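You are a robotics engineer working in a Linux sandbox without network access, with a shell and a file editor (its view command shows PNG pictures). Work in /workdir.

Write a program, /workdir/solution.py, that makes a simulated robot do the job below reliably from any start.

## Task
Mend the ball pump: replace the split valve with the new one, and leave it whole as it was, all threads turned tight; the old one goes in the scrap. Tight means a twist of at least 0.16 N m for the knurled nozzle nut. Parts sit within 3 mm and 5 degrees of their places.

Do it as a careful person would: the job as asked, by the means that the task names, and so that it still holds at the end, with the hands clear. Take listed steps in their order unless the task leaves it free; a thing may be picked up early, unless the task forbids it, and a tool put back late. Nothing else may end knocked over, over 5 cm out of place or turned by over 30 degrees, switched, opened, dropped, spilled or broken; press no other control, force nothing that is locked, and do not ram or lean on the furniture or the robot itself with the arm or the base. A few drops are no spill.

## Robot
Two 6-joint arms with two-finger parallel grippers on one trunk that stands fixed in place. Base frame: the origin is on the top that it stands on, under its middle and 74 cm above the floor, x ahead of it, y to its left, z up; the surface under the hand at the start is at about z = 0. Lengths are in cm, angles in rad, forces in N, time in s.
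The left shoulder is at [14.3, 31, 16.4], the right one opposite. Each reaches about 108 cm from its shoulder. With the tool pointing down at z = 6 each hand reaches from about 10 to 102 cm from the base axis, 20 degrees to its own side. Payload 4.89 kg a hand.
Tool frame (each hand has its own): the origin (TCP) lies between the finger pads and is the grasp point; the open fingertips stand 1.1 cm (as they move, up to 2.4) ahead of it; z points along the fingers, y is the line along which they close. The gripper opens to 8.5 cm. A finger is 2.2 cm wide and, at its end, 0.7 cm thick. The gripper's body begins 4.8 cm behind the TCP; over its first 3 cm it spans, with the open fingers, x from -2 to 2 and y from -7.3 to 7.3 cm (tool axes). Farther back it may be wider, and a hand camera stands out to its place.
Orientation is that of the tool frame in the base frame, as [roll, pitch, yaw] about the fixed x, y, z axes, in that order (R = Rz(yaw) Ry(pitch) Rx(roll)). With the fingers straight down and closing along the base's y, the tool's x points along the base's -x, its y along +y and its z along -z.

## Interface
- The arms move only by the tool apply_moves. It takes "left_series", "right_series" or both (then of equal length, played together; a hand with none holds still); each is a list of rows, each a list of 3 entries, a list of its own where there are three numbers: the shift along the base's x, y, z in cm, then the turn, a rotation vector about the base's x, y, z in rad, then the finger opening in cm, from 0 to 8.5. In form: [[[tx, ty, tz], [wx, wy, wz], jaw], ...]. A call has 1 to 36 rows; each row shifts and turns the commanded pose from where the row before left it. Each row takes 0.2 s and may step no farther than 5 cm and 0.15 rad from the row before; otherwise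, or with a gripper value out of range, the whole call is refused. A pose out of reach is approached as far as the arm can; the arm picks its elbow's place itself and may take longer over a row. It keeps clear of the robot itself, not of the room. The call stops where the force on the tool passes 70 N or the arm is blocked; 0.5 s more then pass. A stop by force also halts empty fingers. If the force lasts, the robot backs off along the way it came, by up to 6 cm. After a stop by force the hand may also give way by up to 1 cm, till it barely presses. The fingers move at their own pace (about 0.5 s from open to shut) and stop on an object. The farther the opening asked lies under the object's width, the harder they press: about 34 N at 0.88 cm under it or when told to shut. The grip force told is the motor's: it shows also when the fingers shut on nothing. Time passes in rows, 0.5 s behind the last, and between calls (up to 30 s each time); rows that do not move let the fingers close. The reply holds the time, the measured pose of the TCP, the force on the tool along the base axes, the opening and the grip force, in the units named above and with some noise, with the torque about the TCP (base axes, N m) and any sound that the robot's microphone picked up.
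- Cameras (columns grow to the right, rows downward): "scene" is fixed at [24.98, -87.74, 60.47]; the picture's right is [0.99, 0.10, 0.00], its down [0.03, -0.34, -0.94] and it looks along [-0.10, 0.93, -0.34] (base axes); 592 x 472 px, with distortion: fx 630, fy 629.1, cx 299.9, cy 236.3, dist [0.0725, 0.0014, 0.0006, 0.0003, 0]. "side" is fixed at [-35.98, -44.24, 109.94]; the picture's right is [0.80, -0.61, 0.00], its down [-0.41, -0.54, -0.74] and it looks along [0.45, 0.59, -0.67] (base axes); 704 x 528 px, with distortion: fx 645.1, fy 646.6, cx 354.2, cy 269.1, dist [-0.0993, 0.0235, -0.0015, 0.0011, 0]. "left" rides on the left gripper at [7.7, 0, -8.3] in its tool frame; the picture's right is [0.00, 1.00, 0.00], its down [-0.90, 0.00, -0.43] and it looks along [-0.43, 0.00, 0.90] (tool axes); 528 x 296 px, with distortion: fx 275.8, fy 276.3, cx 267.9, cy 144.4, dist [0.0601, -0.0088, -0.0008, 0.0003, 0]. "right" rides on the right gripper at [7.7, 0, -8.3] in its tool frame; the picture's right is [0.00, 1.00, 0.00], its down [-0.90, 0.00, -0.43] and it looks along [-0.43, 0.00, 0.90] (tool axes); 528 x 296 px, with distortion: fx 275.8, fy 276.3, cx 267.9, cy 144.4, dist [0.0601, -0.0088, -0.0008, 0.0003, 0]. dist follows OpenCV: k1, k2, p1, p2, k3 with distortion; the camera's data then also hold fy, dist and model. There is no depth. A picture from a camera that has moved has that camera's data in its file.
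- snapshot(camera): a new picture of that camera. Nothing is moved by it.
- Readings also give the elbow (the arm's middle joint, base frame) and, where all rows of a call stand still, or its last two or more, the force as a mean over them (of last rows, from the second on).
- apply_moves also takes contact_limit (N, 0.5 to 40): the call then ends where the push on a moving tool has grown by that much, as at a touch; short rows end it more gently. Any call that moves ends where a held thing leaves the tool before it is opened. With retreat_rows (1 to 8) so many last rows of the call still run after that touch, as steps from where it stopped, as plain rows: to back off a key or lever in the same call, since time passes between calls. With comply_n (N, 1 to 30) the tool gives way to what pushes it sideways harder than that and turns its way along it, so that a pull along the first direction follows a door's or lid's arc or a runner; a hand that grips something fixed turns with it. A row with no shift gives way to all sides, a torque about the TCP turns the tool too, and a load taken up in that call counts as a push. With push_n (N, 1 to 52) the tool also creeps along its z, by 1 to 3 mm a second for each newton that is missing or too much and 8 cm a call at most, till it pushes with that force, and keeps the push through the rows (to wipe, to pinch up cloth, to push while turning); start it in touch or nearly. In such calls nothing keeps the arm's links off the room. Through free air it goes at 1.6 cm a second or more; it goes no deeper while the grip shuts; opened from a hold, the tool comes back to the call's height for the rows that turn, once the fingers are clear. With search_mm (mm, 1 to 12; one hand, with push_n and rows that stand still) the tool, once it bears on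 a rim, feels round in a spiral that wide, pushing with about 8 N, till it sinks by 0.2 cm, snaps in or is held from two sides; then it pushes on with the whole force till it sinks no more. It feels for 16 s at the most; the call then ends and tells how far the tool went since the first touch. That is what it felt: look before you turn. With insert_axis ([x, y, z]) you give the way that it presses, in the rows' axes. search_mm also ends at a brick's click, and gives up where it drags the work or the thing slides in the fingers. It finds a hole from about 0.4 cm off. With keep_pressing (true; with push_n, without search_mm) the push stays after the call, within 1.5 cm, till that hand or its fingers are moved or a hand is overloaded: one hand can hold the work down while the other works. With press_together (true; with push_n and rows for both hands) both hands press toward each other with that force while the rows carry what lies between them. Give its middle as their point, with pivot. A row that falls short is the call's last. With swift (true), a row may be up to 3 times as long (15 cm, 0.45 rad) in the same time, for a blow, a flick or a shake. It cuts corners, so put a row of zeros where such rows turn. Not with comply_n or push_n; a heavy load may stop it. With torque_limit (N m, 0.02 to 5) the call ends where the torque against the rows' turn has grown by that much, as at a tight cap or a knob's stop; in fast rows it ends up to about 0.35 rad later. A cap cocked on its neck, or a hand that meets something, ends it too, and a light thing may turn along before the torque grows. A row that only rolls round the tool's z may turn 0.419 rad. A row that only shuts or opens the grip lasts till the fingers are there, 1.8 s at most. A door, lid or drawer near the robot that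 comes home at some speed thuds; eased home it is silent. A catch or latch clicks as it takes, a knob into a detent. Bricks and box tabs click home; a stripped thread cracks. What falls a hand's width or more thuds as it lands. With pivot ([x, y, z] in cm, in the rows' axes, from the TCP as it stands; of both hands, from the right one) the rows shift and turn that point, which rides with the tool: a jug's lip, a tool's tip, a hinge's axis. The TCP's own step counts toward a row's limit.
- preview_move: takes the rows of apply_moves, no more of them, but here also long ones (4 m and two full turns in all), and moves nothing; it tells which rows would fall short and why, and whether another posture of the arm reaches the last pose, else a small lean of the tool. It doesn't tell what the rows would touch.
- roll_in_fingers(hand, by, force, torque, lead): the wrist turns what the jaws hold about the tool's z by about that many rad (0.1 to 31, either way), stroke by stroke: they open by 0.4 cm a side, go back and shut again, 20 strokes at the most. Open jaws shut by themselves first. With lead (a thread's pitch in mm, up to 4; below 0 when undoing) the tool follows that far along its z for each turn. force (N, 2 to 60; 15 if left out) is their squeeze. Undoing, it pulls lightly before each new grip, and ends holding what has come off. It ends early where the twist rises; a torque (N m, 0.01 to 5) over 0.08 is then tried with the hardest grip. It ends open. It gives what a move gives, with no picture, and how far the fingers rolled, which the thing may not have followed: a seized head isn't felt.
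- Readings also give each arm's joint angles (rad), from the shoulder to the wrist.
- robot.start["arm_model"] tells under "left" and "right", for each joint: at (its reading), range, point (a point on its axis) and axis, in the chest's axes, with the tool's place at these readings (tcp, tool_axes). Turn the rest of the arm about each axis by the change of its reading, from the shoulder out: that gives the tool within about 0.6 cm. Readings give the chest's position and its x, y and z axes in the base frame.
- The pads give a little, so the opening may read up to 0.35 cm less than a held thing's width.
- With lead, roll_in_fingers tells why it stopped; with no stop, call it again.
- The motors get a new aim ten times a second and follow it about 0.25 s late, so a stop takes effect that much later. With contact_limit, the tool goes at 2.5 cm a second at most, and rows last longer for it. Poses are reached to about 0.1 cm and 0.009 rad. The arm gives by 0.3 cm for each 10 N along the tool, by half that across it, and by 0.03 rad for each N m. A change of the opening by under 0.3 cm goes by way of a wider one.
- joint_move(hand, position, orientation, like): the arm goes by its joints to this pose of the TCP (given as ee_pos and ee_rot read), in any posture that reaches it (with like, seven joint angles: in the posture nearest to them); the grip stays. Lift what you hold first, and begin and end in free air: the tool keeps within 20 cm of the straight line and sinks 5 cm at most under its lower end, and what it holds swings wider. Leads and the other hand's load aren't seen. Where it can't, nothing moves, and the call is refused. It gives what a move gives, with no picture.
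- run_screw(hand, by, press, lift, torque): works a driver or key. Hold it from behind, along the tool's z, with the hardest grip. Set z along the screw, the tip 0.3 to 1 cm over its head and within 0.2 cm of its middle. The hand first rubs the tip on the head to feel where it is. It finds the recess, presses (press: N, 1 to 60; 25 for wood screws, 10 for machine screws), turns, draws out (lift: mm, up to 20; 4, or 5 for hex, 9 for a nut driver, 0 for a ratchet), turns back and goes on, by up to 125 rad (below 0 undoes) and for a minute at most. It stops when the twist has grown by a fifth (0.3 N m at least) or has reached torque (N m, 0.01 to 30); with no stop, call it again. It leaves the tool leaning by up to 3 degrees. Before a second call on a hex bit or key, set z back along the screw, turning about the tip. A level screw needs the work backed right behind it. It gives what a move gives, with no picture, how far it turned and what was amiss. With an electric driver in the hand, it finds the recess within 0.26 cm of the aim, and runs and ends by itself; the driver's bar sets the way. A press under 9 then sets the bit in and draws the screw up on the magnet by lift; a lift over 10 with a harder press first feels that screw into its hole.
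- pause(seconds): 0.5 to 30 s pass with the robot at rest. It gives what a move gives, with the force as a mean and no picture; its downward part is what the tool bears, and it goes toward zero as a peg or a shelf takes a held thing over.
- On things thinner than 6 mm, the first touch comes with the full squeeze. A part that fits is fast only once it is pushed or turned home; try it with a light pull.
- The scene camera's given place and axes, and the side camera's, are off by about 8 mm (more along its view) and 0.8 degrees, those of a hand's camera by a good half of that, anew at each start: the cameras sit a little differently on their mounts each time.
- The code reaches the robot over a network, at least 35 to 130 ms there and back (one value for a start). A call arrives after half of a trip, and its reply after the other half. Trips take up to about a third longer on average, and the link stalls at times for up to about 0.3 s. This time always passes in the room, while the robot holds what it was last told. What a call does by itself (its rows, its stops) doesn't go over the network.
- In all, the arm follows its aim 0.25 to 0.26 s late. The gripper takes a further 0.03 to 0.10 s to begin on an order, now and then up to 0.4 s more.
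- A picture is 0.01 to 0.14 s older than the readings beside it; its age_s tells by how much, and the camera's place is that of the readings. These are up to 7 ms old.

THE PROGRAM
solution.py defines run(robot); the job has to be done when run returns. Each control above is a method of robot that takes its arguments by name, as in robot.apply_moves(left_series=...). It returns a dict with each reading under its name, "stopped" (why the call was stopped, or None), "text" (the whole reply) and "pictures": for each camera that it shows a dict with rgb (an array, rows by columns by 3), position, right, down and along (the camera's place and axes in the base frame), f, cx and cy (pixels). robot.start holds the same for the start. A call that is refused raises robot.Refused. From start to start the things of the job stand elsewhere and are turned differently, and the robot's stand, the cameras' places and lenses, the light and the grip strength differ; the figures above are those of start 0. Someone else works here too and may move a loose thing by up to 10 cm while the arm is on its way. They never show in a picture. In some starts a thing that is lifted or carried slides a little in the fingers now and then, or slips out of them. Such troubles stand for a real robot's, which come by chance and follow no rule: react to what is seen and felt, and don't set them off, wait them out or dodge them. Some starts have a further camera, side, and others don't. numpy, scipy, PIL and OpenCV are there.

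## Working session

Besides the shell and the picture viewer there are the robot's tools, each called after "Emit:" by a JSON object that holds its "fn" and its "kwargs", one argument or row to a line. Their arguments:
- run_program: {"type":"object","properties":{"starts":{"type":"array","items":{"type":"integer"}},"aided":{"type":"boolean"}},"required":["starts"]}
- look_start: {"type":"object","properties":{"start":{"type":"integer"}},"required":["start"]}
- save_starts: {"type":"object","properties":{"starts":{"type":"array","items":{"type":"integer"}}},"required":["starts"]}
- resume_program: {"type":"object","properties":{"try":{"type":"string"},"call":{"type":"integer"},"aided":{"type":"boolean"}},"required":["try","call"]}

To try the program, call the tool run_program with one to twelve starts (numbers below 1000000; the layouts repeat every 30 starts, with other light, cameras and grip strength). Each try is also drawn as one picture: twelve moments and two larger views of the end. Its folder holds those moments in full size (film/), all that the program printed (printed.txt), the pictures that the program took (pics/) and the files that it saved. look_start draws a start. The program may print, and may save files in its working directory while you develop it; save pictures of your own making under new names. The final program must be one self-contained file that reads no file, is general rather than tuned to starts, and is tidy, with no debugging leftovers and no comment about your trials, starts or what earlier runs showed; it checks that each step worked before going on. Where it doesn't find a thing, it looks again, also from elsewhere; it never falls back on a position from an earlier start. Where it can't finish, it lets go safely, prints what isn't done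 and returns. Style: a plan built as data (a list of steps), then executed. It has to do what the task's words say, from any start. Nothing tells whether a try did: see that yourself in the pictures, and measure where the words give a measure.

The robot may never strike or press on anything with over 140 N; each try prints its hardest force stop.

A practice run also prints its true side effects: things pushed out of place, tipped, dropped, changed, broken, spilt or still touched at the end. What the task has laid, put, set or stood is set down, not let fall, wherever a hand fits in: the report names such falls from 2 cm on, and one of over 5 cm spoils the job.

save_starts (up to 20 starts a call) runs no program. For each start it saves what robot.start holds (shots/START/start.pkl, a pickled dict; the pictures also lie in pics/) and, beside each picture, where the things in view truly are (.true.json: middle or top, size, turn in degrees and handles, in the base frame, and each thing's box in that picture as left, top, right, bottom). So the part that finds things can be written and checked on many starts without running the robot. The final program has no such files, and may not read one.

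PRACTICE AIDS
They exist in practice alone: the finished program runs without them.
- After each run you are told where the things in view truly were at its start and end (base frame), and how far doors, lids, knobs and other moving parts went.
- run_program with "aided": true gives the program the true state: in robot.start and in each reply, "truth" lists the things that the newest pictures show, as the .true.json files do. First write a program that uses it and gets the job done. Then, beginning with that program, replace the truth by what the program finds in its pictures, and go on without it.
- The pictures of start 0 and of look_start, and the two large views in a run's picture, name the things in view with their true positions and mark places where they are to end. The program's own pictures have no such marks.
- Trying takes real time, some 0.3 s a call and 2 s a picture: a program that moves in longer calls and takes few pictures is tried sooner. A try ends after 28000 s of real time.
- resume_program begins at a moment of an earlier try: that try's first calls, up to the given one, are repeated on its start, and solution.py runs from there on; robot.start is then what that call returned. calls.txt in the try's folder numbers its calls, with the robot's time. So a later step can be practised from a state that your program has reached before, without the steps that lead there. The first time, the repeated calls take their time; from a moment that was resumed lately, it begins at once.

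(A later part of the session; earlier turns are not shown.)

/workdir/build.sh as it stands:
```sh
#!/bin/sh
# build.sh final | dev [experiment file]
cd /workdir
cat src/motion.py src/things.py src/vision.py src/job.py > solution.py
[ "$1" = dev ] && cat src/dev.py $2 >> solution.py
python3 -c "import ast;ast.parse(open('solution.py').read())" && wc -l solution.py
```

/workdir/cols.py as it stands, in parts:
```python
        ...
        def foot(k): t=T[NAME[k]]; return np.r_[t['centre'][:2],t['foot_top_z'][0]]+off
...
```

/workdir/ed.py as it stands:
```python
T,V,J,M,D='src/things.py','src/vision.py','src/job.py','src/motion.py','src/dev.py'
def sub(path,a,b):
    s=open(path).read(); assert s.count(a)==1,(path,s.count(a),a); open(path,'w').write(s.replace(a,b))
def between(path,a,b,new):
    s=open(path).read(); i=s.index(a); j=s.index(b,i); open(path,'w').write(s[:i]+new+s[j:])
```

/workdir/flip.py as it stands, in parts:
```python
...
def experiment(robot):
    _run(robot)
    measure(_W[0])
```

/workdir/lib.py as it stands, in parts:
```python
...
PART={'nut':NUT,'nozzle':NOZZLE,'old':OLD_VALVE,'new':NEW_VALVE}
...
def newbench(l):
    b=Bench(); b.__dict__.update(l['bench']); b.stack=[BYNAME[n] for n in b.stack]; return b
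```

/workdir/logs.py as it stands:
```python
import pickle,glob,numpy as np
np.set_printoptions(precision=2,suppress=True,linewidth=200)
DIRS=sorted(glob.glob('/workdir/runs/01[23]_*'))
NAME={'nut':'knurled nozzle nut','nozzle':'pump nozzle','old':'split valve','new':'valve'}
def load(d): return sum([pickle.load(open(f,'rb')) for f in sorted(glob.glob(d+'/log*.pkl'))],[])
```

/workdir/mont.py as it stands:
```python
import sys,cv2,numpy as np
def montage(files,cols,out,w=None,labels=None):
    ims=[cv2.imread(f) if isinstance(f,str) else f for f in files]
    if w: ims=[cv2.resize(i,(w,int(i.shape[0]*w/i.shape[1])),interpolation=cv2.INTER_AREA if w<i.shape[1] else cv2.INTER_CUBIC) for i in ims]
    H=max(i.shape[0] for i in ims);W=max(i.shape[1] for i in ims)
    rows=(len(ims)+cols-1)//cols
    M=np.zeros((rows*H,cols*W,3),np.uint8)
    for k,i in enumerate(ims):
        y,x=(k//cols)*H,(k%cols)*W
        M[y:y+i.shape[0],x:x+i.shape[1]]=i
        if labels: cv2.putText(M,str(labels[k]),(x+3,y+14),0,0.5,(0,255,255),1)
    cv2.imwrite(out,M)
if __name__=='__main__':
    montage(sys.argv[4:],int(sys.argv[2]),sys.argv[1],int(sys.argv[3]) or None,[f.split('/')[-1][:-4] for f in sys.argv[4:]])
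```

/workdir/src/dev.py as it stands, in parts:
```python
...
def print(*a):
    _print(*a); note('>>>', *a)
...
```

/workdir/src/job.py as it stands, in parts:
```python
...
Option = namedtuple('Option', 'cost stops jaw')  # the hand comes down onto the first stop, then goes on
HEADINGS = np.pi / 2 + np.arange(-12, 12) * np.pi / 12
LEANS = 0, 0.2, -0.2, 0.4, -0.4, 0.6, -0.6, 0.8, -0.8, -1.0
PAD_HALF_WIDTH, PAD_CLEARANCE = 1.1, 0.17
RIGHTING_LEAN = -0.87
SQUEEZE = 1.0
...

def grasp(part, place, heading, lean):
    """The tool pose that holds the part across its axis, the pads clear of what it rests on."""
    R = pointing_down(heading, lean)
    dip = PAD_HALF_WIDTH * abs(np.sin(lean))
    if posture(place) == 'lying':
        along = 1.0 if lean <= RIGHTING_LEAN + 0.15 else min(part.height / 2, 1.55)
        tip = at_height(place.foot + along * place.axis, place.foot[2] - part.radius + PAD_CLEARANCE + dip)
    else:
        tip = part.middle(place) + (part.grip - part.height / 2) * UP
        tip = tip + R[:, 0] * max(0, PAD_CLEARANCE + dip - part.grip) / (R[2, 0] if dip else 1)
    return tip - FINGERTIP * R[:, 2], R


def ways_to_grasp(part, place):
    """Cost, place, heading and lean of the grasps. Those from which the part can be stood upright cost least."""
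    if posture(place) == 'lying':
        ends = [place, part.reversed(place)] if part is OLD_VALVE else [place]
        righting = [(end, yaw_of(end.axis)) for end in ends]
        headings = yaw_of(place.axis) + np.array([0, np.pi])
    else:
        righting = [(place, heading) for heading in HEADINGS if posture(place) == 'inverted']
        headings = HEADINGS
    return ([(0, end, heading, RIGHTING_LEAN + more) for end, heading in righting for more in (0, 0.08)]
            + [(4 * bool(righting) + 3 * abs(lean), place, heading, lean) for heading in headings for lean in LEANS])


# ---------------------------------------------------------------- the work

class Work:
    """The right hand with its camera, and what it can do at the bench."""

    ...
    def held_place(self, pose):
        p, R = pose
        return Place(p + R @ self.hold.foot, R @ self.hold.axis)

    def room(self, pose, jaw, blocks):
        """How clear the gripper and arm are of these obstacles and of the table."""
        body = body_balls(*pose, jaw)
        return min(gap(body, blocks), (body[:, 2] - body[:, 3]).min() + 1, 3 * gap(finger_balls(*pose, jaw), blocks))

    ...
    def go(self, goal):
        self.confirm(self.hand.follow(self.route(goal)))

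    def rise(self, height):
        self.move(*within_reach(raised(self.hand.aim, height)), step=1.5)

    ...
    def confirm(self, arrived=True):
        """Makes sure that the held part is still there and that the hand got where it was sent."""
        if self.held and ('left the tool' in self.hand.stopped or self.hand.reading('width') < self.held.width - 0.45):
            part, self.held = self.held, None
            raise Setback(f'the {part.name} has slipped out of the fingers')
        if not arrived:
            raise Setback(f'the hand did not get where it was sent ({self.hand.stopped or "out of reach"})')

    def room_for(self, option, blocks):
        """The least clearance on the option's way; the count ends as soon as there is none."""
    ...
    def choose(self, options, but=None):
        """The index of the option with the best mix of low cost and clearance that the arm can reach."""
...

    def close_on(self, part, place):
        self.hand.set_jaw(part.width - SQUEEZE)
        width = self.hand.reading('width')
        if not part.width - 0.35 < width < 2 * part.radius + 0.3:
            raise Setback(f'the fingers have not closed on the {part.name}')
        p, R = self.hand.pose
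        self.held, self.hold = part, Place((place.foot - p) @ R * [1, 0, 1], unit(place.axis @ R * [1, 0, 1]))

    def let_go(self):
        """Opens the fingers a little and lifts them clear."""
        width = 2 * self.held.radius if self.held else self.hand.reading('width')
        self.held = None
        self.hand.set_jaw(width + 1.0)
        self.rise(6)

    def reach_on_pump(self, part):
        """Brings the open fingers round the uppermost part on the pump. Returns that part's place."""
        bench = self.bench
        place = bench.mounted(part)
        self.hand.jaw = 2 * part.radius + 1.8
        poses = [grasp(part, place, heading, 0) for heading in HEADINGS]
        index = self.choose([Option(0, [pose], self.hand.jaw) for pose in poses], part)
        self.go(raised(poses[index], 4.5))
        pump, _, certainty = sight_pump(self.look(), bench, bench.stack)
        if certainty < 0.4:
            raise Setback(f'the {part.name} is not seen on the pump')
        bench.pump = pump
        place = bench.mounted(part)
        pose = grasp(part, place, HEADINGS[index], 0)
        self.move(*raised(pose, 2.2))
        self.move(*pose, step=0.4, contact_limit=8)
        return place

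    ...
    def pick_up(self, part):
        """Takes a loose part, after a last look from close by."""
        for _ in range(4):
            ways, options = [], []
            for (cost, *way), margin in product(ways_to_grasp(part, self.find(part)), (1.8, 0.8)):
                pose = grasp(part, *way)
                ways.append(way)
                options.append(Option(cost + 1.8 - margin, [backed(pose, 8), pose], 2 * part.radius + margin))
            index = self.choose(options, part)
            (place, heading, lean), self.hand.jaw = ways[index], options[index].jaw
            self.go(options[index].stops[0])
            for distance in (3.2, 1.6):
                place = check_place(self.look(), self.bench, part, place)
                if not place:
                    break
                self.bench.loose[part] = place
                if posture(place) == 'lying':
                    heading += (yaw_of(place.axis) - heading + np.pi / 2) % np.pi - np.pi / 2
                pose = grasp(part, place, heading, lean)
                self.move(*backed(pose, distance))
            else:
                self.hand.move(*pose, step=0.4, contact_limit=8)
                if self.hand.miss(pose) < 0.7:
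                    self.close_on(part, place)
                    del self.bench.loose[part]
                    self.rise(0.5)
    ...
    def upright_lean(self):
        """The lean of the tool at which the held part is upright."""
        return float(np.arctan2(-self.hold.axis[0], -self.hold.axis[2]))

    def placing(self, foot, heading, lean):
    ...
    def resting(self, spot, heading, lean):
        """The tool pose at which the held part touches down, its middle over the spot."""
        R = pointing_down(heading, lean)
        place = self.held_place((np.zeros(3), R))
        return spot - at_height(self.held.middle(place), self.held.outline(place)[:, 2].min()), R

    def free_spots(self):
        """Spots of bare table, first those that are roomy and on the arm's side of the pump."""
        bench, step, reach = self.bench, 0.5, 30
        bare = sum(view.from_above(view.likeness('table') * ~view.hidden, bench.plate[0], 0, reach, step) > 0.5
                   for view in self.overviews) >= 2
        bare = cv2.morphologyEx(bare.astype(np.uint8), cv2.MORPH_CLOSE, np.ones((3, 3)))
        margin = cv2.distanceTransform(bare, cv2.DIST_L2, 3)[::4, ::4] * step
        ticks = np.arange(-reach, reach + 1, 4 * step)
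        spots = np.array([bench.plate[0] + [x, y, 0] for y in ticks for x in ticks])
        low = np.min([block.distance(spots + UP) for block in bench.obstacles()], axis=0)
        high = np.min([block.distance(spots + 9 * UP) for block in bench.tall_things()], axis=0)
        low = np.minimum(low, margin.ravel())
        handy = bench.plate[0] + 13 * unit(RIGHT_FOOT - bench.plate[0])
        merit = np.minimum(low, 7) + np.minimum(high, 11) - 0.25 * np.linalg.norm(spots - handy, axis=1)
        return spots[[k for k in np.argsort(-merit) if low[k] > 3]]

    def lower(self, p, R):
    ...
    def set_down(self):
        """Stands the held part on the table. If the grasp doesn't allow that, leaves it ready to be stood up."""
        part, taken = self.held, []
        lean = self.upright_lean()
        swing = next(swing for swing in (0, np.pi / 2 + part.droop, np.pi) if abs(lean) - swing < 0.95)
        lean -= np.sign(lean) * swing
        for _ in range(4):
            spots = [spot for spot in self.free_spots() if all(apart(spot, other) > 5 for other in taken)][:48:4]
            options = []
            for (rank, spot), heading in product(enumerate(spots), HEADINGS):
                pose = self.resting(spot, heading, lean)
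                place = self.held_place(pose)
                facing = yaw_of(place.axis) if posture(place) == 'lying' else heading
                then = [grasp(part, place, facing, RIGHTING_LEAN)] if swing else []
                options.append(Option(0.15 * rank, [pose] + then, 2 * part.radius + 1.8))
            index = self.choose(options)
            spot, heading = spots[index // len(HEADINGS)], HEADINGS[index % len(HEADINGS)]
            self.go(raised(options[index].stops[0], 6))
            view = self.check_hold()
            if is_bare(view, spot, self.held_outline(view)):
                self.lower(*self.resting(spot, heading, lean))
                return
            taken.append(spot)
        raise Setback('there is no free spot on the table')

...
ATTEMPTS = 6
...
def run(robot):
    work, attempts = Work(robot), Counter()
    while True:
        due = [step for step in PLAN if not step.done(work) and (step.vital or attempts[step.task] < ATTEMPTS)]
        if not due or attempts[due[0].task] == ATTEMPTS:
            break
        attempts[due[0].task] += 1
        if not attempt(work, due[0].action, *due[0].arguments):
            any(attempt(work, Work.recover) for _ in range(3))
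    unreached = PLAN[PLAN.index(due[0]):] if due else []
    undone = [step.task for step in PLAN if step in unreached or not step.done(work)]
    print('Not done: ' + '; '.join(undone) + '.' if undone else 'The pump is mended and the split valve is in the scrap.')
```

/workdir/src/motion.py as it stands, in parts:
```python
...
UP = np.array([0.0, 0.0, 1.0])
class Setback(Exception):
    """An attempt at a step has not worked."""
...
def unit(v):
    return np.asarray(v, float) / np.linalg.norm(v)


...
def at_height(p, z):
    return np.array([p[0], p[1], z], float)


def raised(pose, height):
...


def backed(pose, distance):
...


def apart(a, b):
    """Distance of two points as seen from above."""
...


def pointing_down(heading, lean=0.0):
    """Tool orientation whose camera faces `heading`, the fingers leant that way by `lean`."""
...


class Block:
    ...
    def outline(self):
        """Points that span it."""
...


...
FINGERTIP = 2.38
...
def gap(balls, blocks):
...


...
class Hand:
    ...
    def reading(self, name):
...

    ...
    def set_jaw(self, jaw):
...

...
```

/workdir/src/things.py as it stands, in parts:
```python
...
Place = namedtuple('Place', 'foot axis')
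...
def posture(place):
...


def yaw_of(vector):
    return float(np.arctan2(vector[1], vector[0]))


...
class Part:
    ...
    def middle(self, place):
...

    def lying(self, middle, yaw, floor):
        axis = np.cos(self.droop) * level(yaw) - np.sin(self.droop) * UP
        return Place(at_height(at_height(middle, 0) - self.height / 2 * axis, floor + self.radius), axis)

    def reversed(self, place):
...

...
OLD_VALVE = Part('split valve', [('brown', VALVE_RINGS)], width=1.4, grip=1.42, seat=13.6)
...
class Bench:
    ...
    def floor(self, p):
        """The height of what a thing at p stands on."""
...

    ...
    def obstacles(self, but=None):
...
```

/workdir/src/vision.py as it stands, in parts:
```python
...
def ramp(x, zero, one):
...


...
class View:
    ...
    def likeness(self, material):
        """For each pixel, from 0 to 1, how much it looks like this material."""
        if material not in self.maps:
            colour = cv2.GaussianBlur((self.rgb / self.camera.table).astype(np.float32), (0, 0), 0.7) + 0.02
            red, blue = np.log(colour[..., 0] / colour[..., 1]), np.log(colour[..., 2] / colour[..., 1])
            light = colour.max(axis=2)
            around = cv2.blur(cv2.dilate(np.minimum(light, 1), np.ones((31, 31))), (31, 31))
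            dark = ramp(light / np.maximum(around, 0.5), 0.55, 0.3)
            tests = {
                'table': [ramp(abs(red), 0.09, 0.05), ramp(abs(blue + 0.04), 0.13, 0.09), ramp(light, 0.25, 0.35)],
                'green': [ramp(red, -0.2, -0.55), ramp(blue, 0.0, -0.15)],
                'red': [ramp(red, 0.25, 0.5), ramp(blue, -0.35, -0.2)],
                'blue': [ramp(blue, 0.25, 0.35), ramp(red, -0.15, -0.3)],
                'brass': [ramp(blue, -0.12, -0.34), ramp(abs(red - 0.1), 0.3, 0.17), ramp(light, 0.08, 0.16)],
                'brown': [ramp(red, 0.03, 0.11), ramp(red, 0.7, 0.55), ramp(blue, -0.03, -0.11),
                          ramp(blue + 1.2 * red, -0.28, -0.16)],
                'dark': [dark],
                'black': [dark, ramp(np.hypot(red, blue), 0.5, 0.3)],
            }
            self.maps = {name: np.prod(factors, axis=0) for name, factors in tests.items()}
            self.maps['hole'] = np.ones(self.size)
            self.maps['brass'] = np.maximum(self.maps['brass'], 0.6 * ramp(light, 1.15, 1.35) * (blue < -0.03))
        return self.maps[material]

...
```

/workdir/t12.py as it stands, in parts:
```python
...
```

```bash
cd /workdir && cat > e11.py <<'E'
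from ed import *
sub(V,'''            dark = ramp(light / np.maximum(around, 0.5), 0.55, 0.3)
''','''            shade = light / np.maximum(around, 0.5)
            dark = ramp(shade, 0.55, 0.3)
''')
sub(V,'''                'black': [dark, ramp(np.hypot(red, blue), 0.5, 0.3)],
''','''                'black': [dark, ramp(np.hypot(red, blue), 0.5, 0.3)],
                'sheen': [ramp(shade, 0.85, 0.7), ramp(blue - red, 0.06, 0.12), ramp(np.hypot(red, blue), 0.25, 0.19)],
''')
sub(V,'''            self.maps['hole'] = np.ones(self.size)
''','''            self.maps['hole'] = np.ones(self.size)
            self.maps['black'] = np.maximum(self.maps['black'], self.maps['sheen'])
''')
sub(T,'''    def lying(self, middle''','''    def widths(self, axis):
        """With this axis in the tool's frame: its width where the pads bear on it, and the widest between them."""
        return (self.height, self.height) if by_its_ends(axis) else (self.width, 2 * self.radius)

    def lying(self, middle''')
sub(T,'''def yaw_of(vector):''','''def by_its_ends(axis):
    """Whether the fingers close along this axis, given in the tool's frame."""
    return abs(axis[1]) > 0.7


def yaw_of(vector):''')
between(J,"def grasp(part,","# ---------------------------------------------------------------- the work",'''def grasp(part, place, heading, lean):
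    """The tool pose that holds the part, the pads clear of what it rests on."""
    R = pointing_down(heading, lean)
    dip = PAD_HALF_WIDTH * abs(np.sin(lean))
    if posture(place) == 'lying':
        along = part.height / 2
        if not by_its_ends(place.axis @ R):
            along = min(along, 1.0 if lean <= RIGHTING_LEAN + 0.15 else 1.55)
        tip = at_height(place.foot + along * place.axis, place.foot[2] - part.radius + PAD_CLEARANCE + dip)
    else:
        tip = part.middle(place) + (part.grip - part.height / 2) * UP
        tip = tip + R[:, 0] * max(0, PAD_CLEARANCE + dip - part.grip) / (R[2, 0] if dip else 1)
    return tip - FINGERTIP * R[:, 2], R


def ways_to_grasp(part, place):
    """Cost, place, heading and lean of the grasps. Those from which the part can be stood upright cost least."""
    if posture(place) == 'lying':
        ends = [place, part.reversed(place)] if part is OLD_VALVE else [place]
        righting = [(end, yaw_of(end.axis)) for end in ends]
        others = [(4 + 2 * (k % 2), yaw_of(place.axis) + k * np.pi / 2) for k in range(4)]
    elif posture(place) == 'inverted':
        righting, others = [(place, heading) for heading in HEADINGS], [(4, heading) for heading in HEADINGS]
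    else:
        righting, others = [], [(0, heading) for heading in HEADINGS]
    return ([(0, end, heading, RIGHTING_LEAN + more) for end, heading in righting for more in (0, 0.08)]
            + [(cost + 3 * abs(lean), place, heading, lean) for cost, heading in others for lean in LEANS])


''')
sub(J,'''        if self.held and ('left the tool' in self.hand.stopped or self.hand.reading('width') < self.held.width - 0.45):
''','''        if self.held and ('left the tool' in self.hand.stopped
                          or self.hand.reading('width') < self.held.widths(self.hold.axis)[0] - 0.45):
''')
between(J,"    def close_on(","    def reach_on_pump(",'''    def close_on(self, part, place):
        """Grips the part. The pads centre it and square it up."""
        p, R = self.hand.pose
        axis = place.axis @ R
        width, widest = part.widths(axis)
        self.hand.set_jaw(width - SQUEEZE)
        if not width - 0.35 < self.hand.reading('width') < widest + 0.3:
            raise Setback(f'the fingers have not closed on the {part.name}')
        p, R = self.hand.pose
        axis = unit(axis * ([0, 1, 0] if by_its_ends(axis) else [1, 0, 1]))
        self.held, self.hold = part, Place((part.middle(place) - p) @ R * [1, 0, 1] - part.height / 2 * axis, axis)

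    def let_go(self):
        """Opens the fingers a little and lifts them clear."""
        width = self.held.widths(self.hold.axis)[1] if self.held else self.hand.reading('width')
        self.held = None
        self.hand.set_jaw(width + 1.0)
        self.rise(6)

''')
sub(J,'''                options.append(Option(cost + 1.8 - margin, [backed(pose, 8), pose], 2 * part.radius + margin))
''','''                jaw = part.widths(way[0].axis @ pose[1])[1] + margin
                options.append(Option(cost + 1.8 - margin, [backed(pose, 8), pose], jaw))
''')
sub(J,"heading += (yaw_of(place.axis) - heading + np.pi / 2) % np.pi - np.pi / 2","heading += (yaw_of(place.axis) - heading + np.pi / 4) % (np.pi / 2) - np.pi / 4")
sub(J,'''        """The lean of the tool at which the held part is upright."""
        return float(np.arctan2(-self.hold.axis[0], -self.hold.axis[2]))
''','''        """The lean of the tool at which the held part is upright. Held by its ends, it counts as lying."""
        axis = self.hold.axis
        return np.pi / 2 + self.held.droop if by_its_ends(axis) else float(np.arctan2(-axis[0], -axis[2]))
''')
sub(J,'''        return spots[[k for k in np.argsort(-merit) if low[k] > 3]]
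''','''        free = []
        for k in np.argsort(-merit):
            if low[k] > 3 and all(apart(spots[k], spot) > 3 for spot in free):
                free.append(spots[k])
        return free
''')
between(J,"        for _ in range(4):\n            spots = [spot for spot in self.free_spots()","            self.go(raised(options[index].stops[0], 6))",'''        jaw = part.widths(self.hold.axis)[1] + 1.8
        for _ in range(4):
            spots = [spot for spot in self.free_spots() if all(apart(spot, other) > 5 for other in taken)][:60]
            ways, options = [], []
            for (rank, spot), heading in product(enumerate(spots), HEADINGS):
                pose = self.resting(spot, heading, lean)
                options.append(Option(0.15 * rank + 12 * bool(swing), [pose], jaw))
                if swing:
                    place = self.held_place(pose)
                    facing = yaw_of(place.axis) if posture(place) == 'lying' else heading
                    options.append(Option(0.15 * rank, [pose, grasp(part, place, facing, RIGHTING_LEAN)], jaw))
                ways += [(spot, heading)] * (len(options) - len(ways))
            index = self.choose(options)
            spot, heading = ways[index]
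''')
sub(J,'''        if not due or attempts[due[0].task] == ATTEMPTS:''','''        if not due or attempts[due[0].task] == ATTEMPTS or work.held:''')
E
python3 e11.py && cat > t9.py <<'E'
import sys
from lib import *
L=load(sys.argv[1]); w=Work.__new__(Work); w.bench=b=newbench(L[12]); b.stack=[]; w.held=None; rng=np.random.default_rng(0)
blocks=b.obstacles(); print(b.tray,b.leaflet); part=PART[sys.argv[2]]
print('    '+''.join('%-5d'%x for x in range(-4,40,3)))
for y in range(48,-5,-3):
    row=''
    for x in range(-4,40,3):
        cell=''
        for yaw in np.arange(4)*np.pi/4+0.2:
            p=np.array([x,y,0.]); fl=b.floor(p)
            place=part.lying(p,yaw,fl)
            pts=part.outline(place); pts=pts[pts[:,2]>fl+0.3]
            if gap(np.column_stack([pts,0*pts[:,0]]),blocks)<0: cell+=' '; continue
            best='#'
            for cost,*way in sorted(ways_to_grasp(part,place),key=lambda q:q[0]):
                pose=grasp(part,*way); jaw=part.widths(way[0].axis@pose[1])[1]+0.8
                if w.room(pose,jaw,blocks)>0.25 and w.room_for(Option(cost,[backed(pose,8),pose],jaw),blocks)>0.25: best='e' if by_its_ends(place.axis@pose[1]) else '.' if cost<0.7 else 'o'; break
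            cell+=best
        row+=cell+' '
    print('%3d'%y,row)
E
python3 t12.py | cut -c1-50; (python3 t9.py runs/018_start4 new > v/c1.txt &  python3 t9.py runs/018_start11 new > v/c2.txt; wait); cat v/c1.txt v/c2.txt
```

```text
0 58 agree 0.76 [0.   0.04 0.  ] light pct [0.18 0
0 61 agree 0.78 [0.02 0.08 0.  ] light pct [0.17 0
0 62 agree 0.79 [0.   0.08 0.  ] light pct [0.25 0
8 58 agree 0.73 [0.02 0.   0.  ] light pct [0.2  0
8 61 agree 0.71 [ 0.   -0.04  0.  ] light pct [0.2
8 64 agree 0.73 [ 0.   -0.02  0.  ] light pct [0.1
3 58 agree 0.76 [ 0.02 -0.06  0.  ] light pct [0.2
3 61 agree 0.77 [ 0.02 -0.02  0.  ] light pct [0.2
3 64 agree 0.78 [ 0.   -0.06  0.  ] light pct [0.2
21 58 agree 0.87 [-0.02 -0.02  0.  ] light pct [0.
21 59 agree 0.82 [-0.06  0.    0.  ] light pct [0.
21 62 agree 0.84 [0.   0.02 0.  ] light pct [0.17 
(array([29.84, 27.36,  0.  ]), np.float64(1.7730637777710645)) (array([39.41, 16.51,  0.  ]), np.float64(6.194999999999999), np.float64(64.288406864251))
    -4   -1   2    5    8    11   14   17   20   23   26   29   32   35   38   
 48 #### ####                     ###o #e#o eeoo eooo oooo eooo oooe oooe oooe 
 45 ####                            #  #e#o oooo oooo oooo oooo oooo oooe oooe 
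 42 #o#e                               #e#o oooo oooo oooo oooo oooo oooo oooe 
 39 ooee                           e   oeoo oooo oooo oooo oooo oooo oooo oooo 
 36 oooe oo#e                     .eeo oeoo oooo oooo oooo oooo e#oo oooo oooo 
 33 oooo oooe oooe e#o# e#o# .eeo .oeo .ooo oooo oeeo   e    e    e  o#e# oooo 
 30 oooo oooo oooo oooo eooo .oeo .oeo .ooo oooo o#e#   #  oooo o#e#   #  oooo 
 27 oooo oooo ooo. .ooo oooo ooeo                o#o# e    oooo ooeo e    oooo 
 24 .ooo .ooo oooo ooo. oooo oeeo      eooe   e  ooeo e    oooo e#oo e    oooo 
 21 .ooo oooo oooo ooo. ooo. #e#.                ooeo        e       e o  oooo 
 18 oo.o oooo oooo ooo. ooo. oee.                ooeo oooo oooo oooo oooo oo.o 
 15 oo.o oo.o oooo ooo. ooo. #e#.   e#       e   o.eo o.oo o..o oo.o oo.. ooe. 
 12 .o.o oo.o oooo ooo. ooo. oeo. e#oo e#oo eooo o.oo o.oo o..o oo.o oo.o  ee  
  9 e..e ...e ...o ooo. ooo. .oo. .oo. .oo. .ooo o.oo o.oo o..o oo.o oo.o   e  
  6 e#.#           .o.e .o.o .ooo .ooo .ooo ..o. o.oo o.oo o..o oo.o oo..      
  3                     .o.o .o.o .ooo ..oo ..oo o.o. o... o... oo.. oo..      
  0                     ..oo ..oo ...o ..oo ..oo o.oo o... o... oo.. oo..      
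 -3                     .eoo ..oo ..oo ...o ...o o..o o... o... oo.. oo..      
(array([ 2.42, 19.09,  0.  ]), np.float64(0.22682609057395636)) (array([27.85, 18.79,  0.  ]), np.float64(6.12), np.float64(60.96337795629884))
    -4   -1   2    5    8    11   14   17   20   23   26   29   32   35   38   
 48 #### ####                     #### #e#o eeoo eooo oooe #o#e                
 45 ####                            #  #e#o oooo oooo oooo ooee                
 42 #o#e                               #e#o oooo oooo oooo ooeo                
 39 ooee                           #   oeoo oooo oooo oooo ooeo                
 36 oooe oo#e                     oeeo oeoo oooo oooo oooo oeeo                
 33 oooo oooe oooe e#o# e#o# #e#o ooeo oooo oooo oooo oooo oeeo                
 30 oooo oooo oooo oooo eooo ooeo ooeo oooo oooo oooo oooo                     
 27 oooo oooo ooo. .ooo oooo oeeo                oooe oeoo                     
 24 e#o# #      e    e       oeeo      eooe   #  #### eooo                     
 21 #    e#o# o#oo oooo e    ####                #### eooo                     
 18 e    ooeo oooo ooo. e    o#e#                #### #o.#                     
 15   #  #      e    e       #e#o   e#       #   o#e# o###                 ##  
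 12 #o#e #### o#oo oooo oooo oeoo e#oo e#o# eooe oooo                     #### 
  9 e.oe .ooe .o.o ooo. ooo. ooo. ooo. ooo. oooo oooo                     #### 
  6 e#.#           oo.e oo.o oooo oooo oooo ooo. oooo                     #### 
  3                     oo.o oo.o oooo oooo oooo ooo.                     #### 
  0                     o.oo o.oo o..o oooo oooo oooo                     #### 
 -3                     oeoo o.oo o.oo oo.o oo.o ooeo                  #  #### 
```

```bash
cd /workdir && sed -i 's/^    measure(_W\[0\])/    if _W[0].tight: measure(_W[0])/' flip.py && ./build.sh dev flip.py
```

```text
1660 solution.py
```

Emit:
{"fn": "run_program", "kwargs": {
  "starts": [8,0,3,4,11,20],
  "aided": true
}}

```text
start 8: the program ran to its end; ended at 819 s after 396 calls; force stops 0; side effects: none; picture: runs/019_start8/film.png
truly, at the start (base frame, cm): valve middle [3.9, 9.1, 1.2], turned -79.0 degrees; pump nozzle middle [17.0, 20.0, 17.3], turned -90.0 degrees; knurled nozzle nut middle [17.0, 20.0, 14.8], turned -90.0 degrees; scrap top [21.5, 40.4, 0.4], turned -61.0 degrees; ream of paper middle [-5.0, 84.8, 38.3], turned 2.0 degrees; wiring chart middle [51.4, -45.0, 13.3], turned -90.0 degrees; insulating tape middle [53.0, -12.0, 1.0], turned -90.0 degrees
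truly, at the end (base frame, cm): valve middle [17.0, 20.1, 14.8], turned -108.0 degrees; pump nozzle middle [17.0, 20.1, 17.3], turned -90.0 degrees; knurled nozzle nut middle [17.1, 20.1, 16.0], turned 169.0 degrees; split valve middle [21.5, 40.3, 1.6], turned -121.0 degrees; scrap top [21.6, 40.4, 0.4], turned -61.0 degrees; pump body middle [17.0, 20.0, 7.9], turned -90.0 degrees; leaflet middle [44.2, 25.9, 13.3], turned -81.0 degrees; scrap tray middle [21.6, 40.4, 1.4], turned -61.0 degrees; ream of paper middle [-5.0, 84.8, 38.3], turned 2.0 degrees
Setback: the nozzle nut is not seen on the pump.
Setback: the nozzle nut is not seen on the pump.
Setback: the nozzle nut is not seen on the pump.
Setback: the nozzle nut is not seen on the pump.
Setback: the nozzle nut is not seen on the pump.
Not done: put the nut back; turn the nut tight; see that the split valve is still in the scrap; take the hand away.

start 0: the program ran to its end; ended at 954 s after 465 calls; force stops 0; side effects: none; picture: runs/019_start0/film.png
truly, at the start (base frame, cm): valve middle [3.9, 17.6, 1.2], turned 80.0 degrees; pump nozzle middle [17.0, 20.0, 17.3], turned -90.0 degrees; knurled nozzle nut middle [17.0, 20.0, 14.8], turned -90.0 degrees; scrap top [24.1, 37.3, 0.4], turned -75.0 degrees; leaflet middle [44.9, 20.0, 13.3], turned -89.0 degrees; pump body middle [17.0, 20.0, 7.9], turned -90.0 degrees
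truly, at the end (base frame, cm): valve middle [17.0, 20.0, 14.8], turned 36.0 degrees; pump nozzle middle [17.0, 20.0, 17.3], turned -89.0 degrees; knurled nozzle nut middle [17.0, 20.0, 14.8], turned -40.0 degrees; split valve middle [24.1, 37.3, 1.6], turned -90.0 degrees; scrap top [24.1, 37.3, 0.4], turned -75.0 degrees; pump body middle [17.0, 20.0, 7.9], turned -90.0 degrees; scrap tray middle [24.1, 37.3, 1.4], turned -75.0 degrees; leaflet middle [44.9, 20.0, 13.3], turned -89.0 degrees
The pump is mended and the split valve is in the scrap.

start 3: the program ran to its end; ended at 1037 s after 468 calls; force stops 0; side effects: none; picture: runs/019_start3/film.png
truly, at the start (base frame, cm): valve middle [9.6, 16.0, 1.2], turned -14.0 degrees; pump nozzle middle [17.0, 25.0, 17.3], turned -90.0 degrees; knurled nozzle nut middle [17.0, 25.0, 14.8], turned -90.0 degrees; scrap top [18.8, 39.6, 0.4], turned -86.0 degrees; wiring chart middle [51.4, -40.0, 13.3], turned -90.0 degrees; leaflet middle [39.9, 26.2, 13.3], turned -94.0 degrees; pump body middle [17.0, 25.0, 7.9], turned -90.0 degrees; scrap tray middle [18.8, 39.6, 1.4], turned -86.0 degrees; insulating tape middle [53.0, -7.0, 1.0], turned -90.0 degrees
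truly, at the end (base frame, cm): valve middle [17.0, 25.0, 14.8], turned -11.0 degrees; pump nozzle middle [17.0, 25.0, 17.3], turned -90.0 degrees; knurled nozzle nut middle [17.0, 25.0, 14.8], turned 180.0 degrees; split valve middle [19.6, 39.8, 1.6], turned 16.0 degrees; scrap top [18.8, 39.6, 0.4], turned -86.0 degrees; pump body middle [17.0, 25.0, 7.9], turned -90.0 degrees; scrap tray middle [18.8, 39.6, 1.4], turned -86.0 degrees; leaflet middle [39.9, 26.2, 13.3], turned -94.0 degrees
The pump is mended and the split valve is in the scrap.

start 4: the program ran to its end; ended at 792 s after 372 calls; force stops 0; side effects: none; picture: runs/019_start4/film.png
truly, at the start (base frame, cm): valve middle [17.4, 36.1, 1.2], turned 1.0 degrees; pump nozzle middle [17.0, 20.0, 17.3], turned -90.0 degrees; knurled nozzle nut middle [17.0, 20.0, 14.8], turned -90.0 degrees; scrap top [29.6, 27.4, 0.4], turned -78.0 degrees; leaflet middle [49.8, 24.3, 13.3], turned -94.0 degrees; insulating tape middle [53.0, -12.0, 1.0], turned -90.0 degrees
truly, at the end (base frame, cm): pump nozzle middle [17.0, 20.0, 17.3], turned -92.0 degrees; knurled nozzle nut middle [17.0, 20.0, 14.8], turned -115.0 degrees; split valve middle [29.6, 27.4, 1.6], turned -103.0 degrees; scrap top [29.6, 27.4, 0.4], turned -78.0 degrees; pump body middle [17.0, 20.0, 7.9], turned -90.0 degrees; scrap tray middle [29.6, 27.4, 1.4], turned -78.0 degrees; leaflet middle [49.8, 24.3, 13.3], turned -94.0 degrees
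Setback: the nozzle nut has slipped out of the fingers.
The pump is mended and the split valve is in the scrap.

start 11: the program ran to its end; ended at 1254 s after 632 calls; force stops 0; side effects: none; picture: runs/019_start11/film.png
truly, at the start (base frame, cm): valve middle [21.8, 9.8, 1.2], turned -103.0 degrees; pump nozzle middle [17.0, 20.0, 17.3], turned -90.0 degrees; knurled nozzle nut middle [17.0, 20.0, 14.8], turned -90.0 degrees; scrap top [2.5, 19.2, 0.4], turned -167.0 degrees; leaflet middle [38.0, 21.3, 13.3], turned -99.0 degrees; pump body middle [17.0, 20.0, 7.9], turned -90.0 degrees; insulating tape middle [53.0, -12.0, 1.0], turned -90.0 degrees
truly, at the end (base frame, cm): valve middle [17.0, 20.0, 14.8], turned -81.0 degrees; pump nozzle middle [17.0, 19.9, 17.3], turned -89.0 degrees; knurled nozzle nut middle [17.0, 20.0, 14.8], turned 56.0 degrees; split valve middle [2.2, 20.4, 1.6], turned -88.0 degrees; scrap top [2.5, 19.2, 0.4], turned -167.0 degrees; pump body middle [17.0, 20.0, 7.9], turned -89.0 degrees; leaflet middle [38.0, 21.3, 13.3], turned -99.0 degrees; scrap tray middle [2.5, 19.2, 1.4], turned -167.0 degrees
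Setback: the new valve cannot be stood upright.
The pump is mended and the split valve is in the scrap.

start 20: the program ran to its end; ended at 1003 s after 445 calls; force stops 0; side effects: none; picture: runs/019_start20/film.png
truly, at the start (base frame, cm): valve middle [3.5, 24.7, 1.2], turned -157.0 degrees; pump nozzle middle [17.0, 20.0, 17.3], turned -90.0 degrees; knurled nozzle nut middle [17.0, 20.0, 14.8], turned -90.0 degrees; scrap top [27.2, 35.3, 0.4], turned -83.0 degrees; ream of paper middle [-5.0, 84.8, 38.3], turned 2.0 degrees; leaflet middle [46.7, 26.6, 13.3], turned -95.0 degrees; insulating tape middle [53.0, -12.0, 1.0], turned -90.0 degrees
truly, at the end (base frame, cm): valve middle [17.0, 20.0, 14.8], turned -98.0 degrees; pump nozzle middle [17.0, 20.0, 17.3], turned -80.0 degrees; knurled nozzle nut middle [17.0, 20.0, 14.8], turned -70.0 degrees; split valve middle [27.5, 35.4, 1.6], turned -106.0 degrees; scrap top [27.2, 35.3, 0.4], turned -83.0 degrees; pump body middle [17.0, 20.0, 7.9], turned -90.0 degrees; scrap tray middle [27.2, 35.3, 1.4], turned -83.0 degrees; leaflet middle [46.7, 26.6, 13.3], turned -95.0 degrees; ream of paper middle [-5.0, 84.8, 38.3], turned 2.0 degrees
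The pump is mended and the split valve is in the scrap.
```

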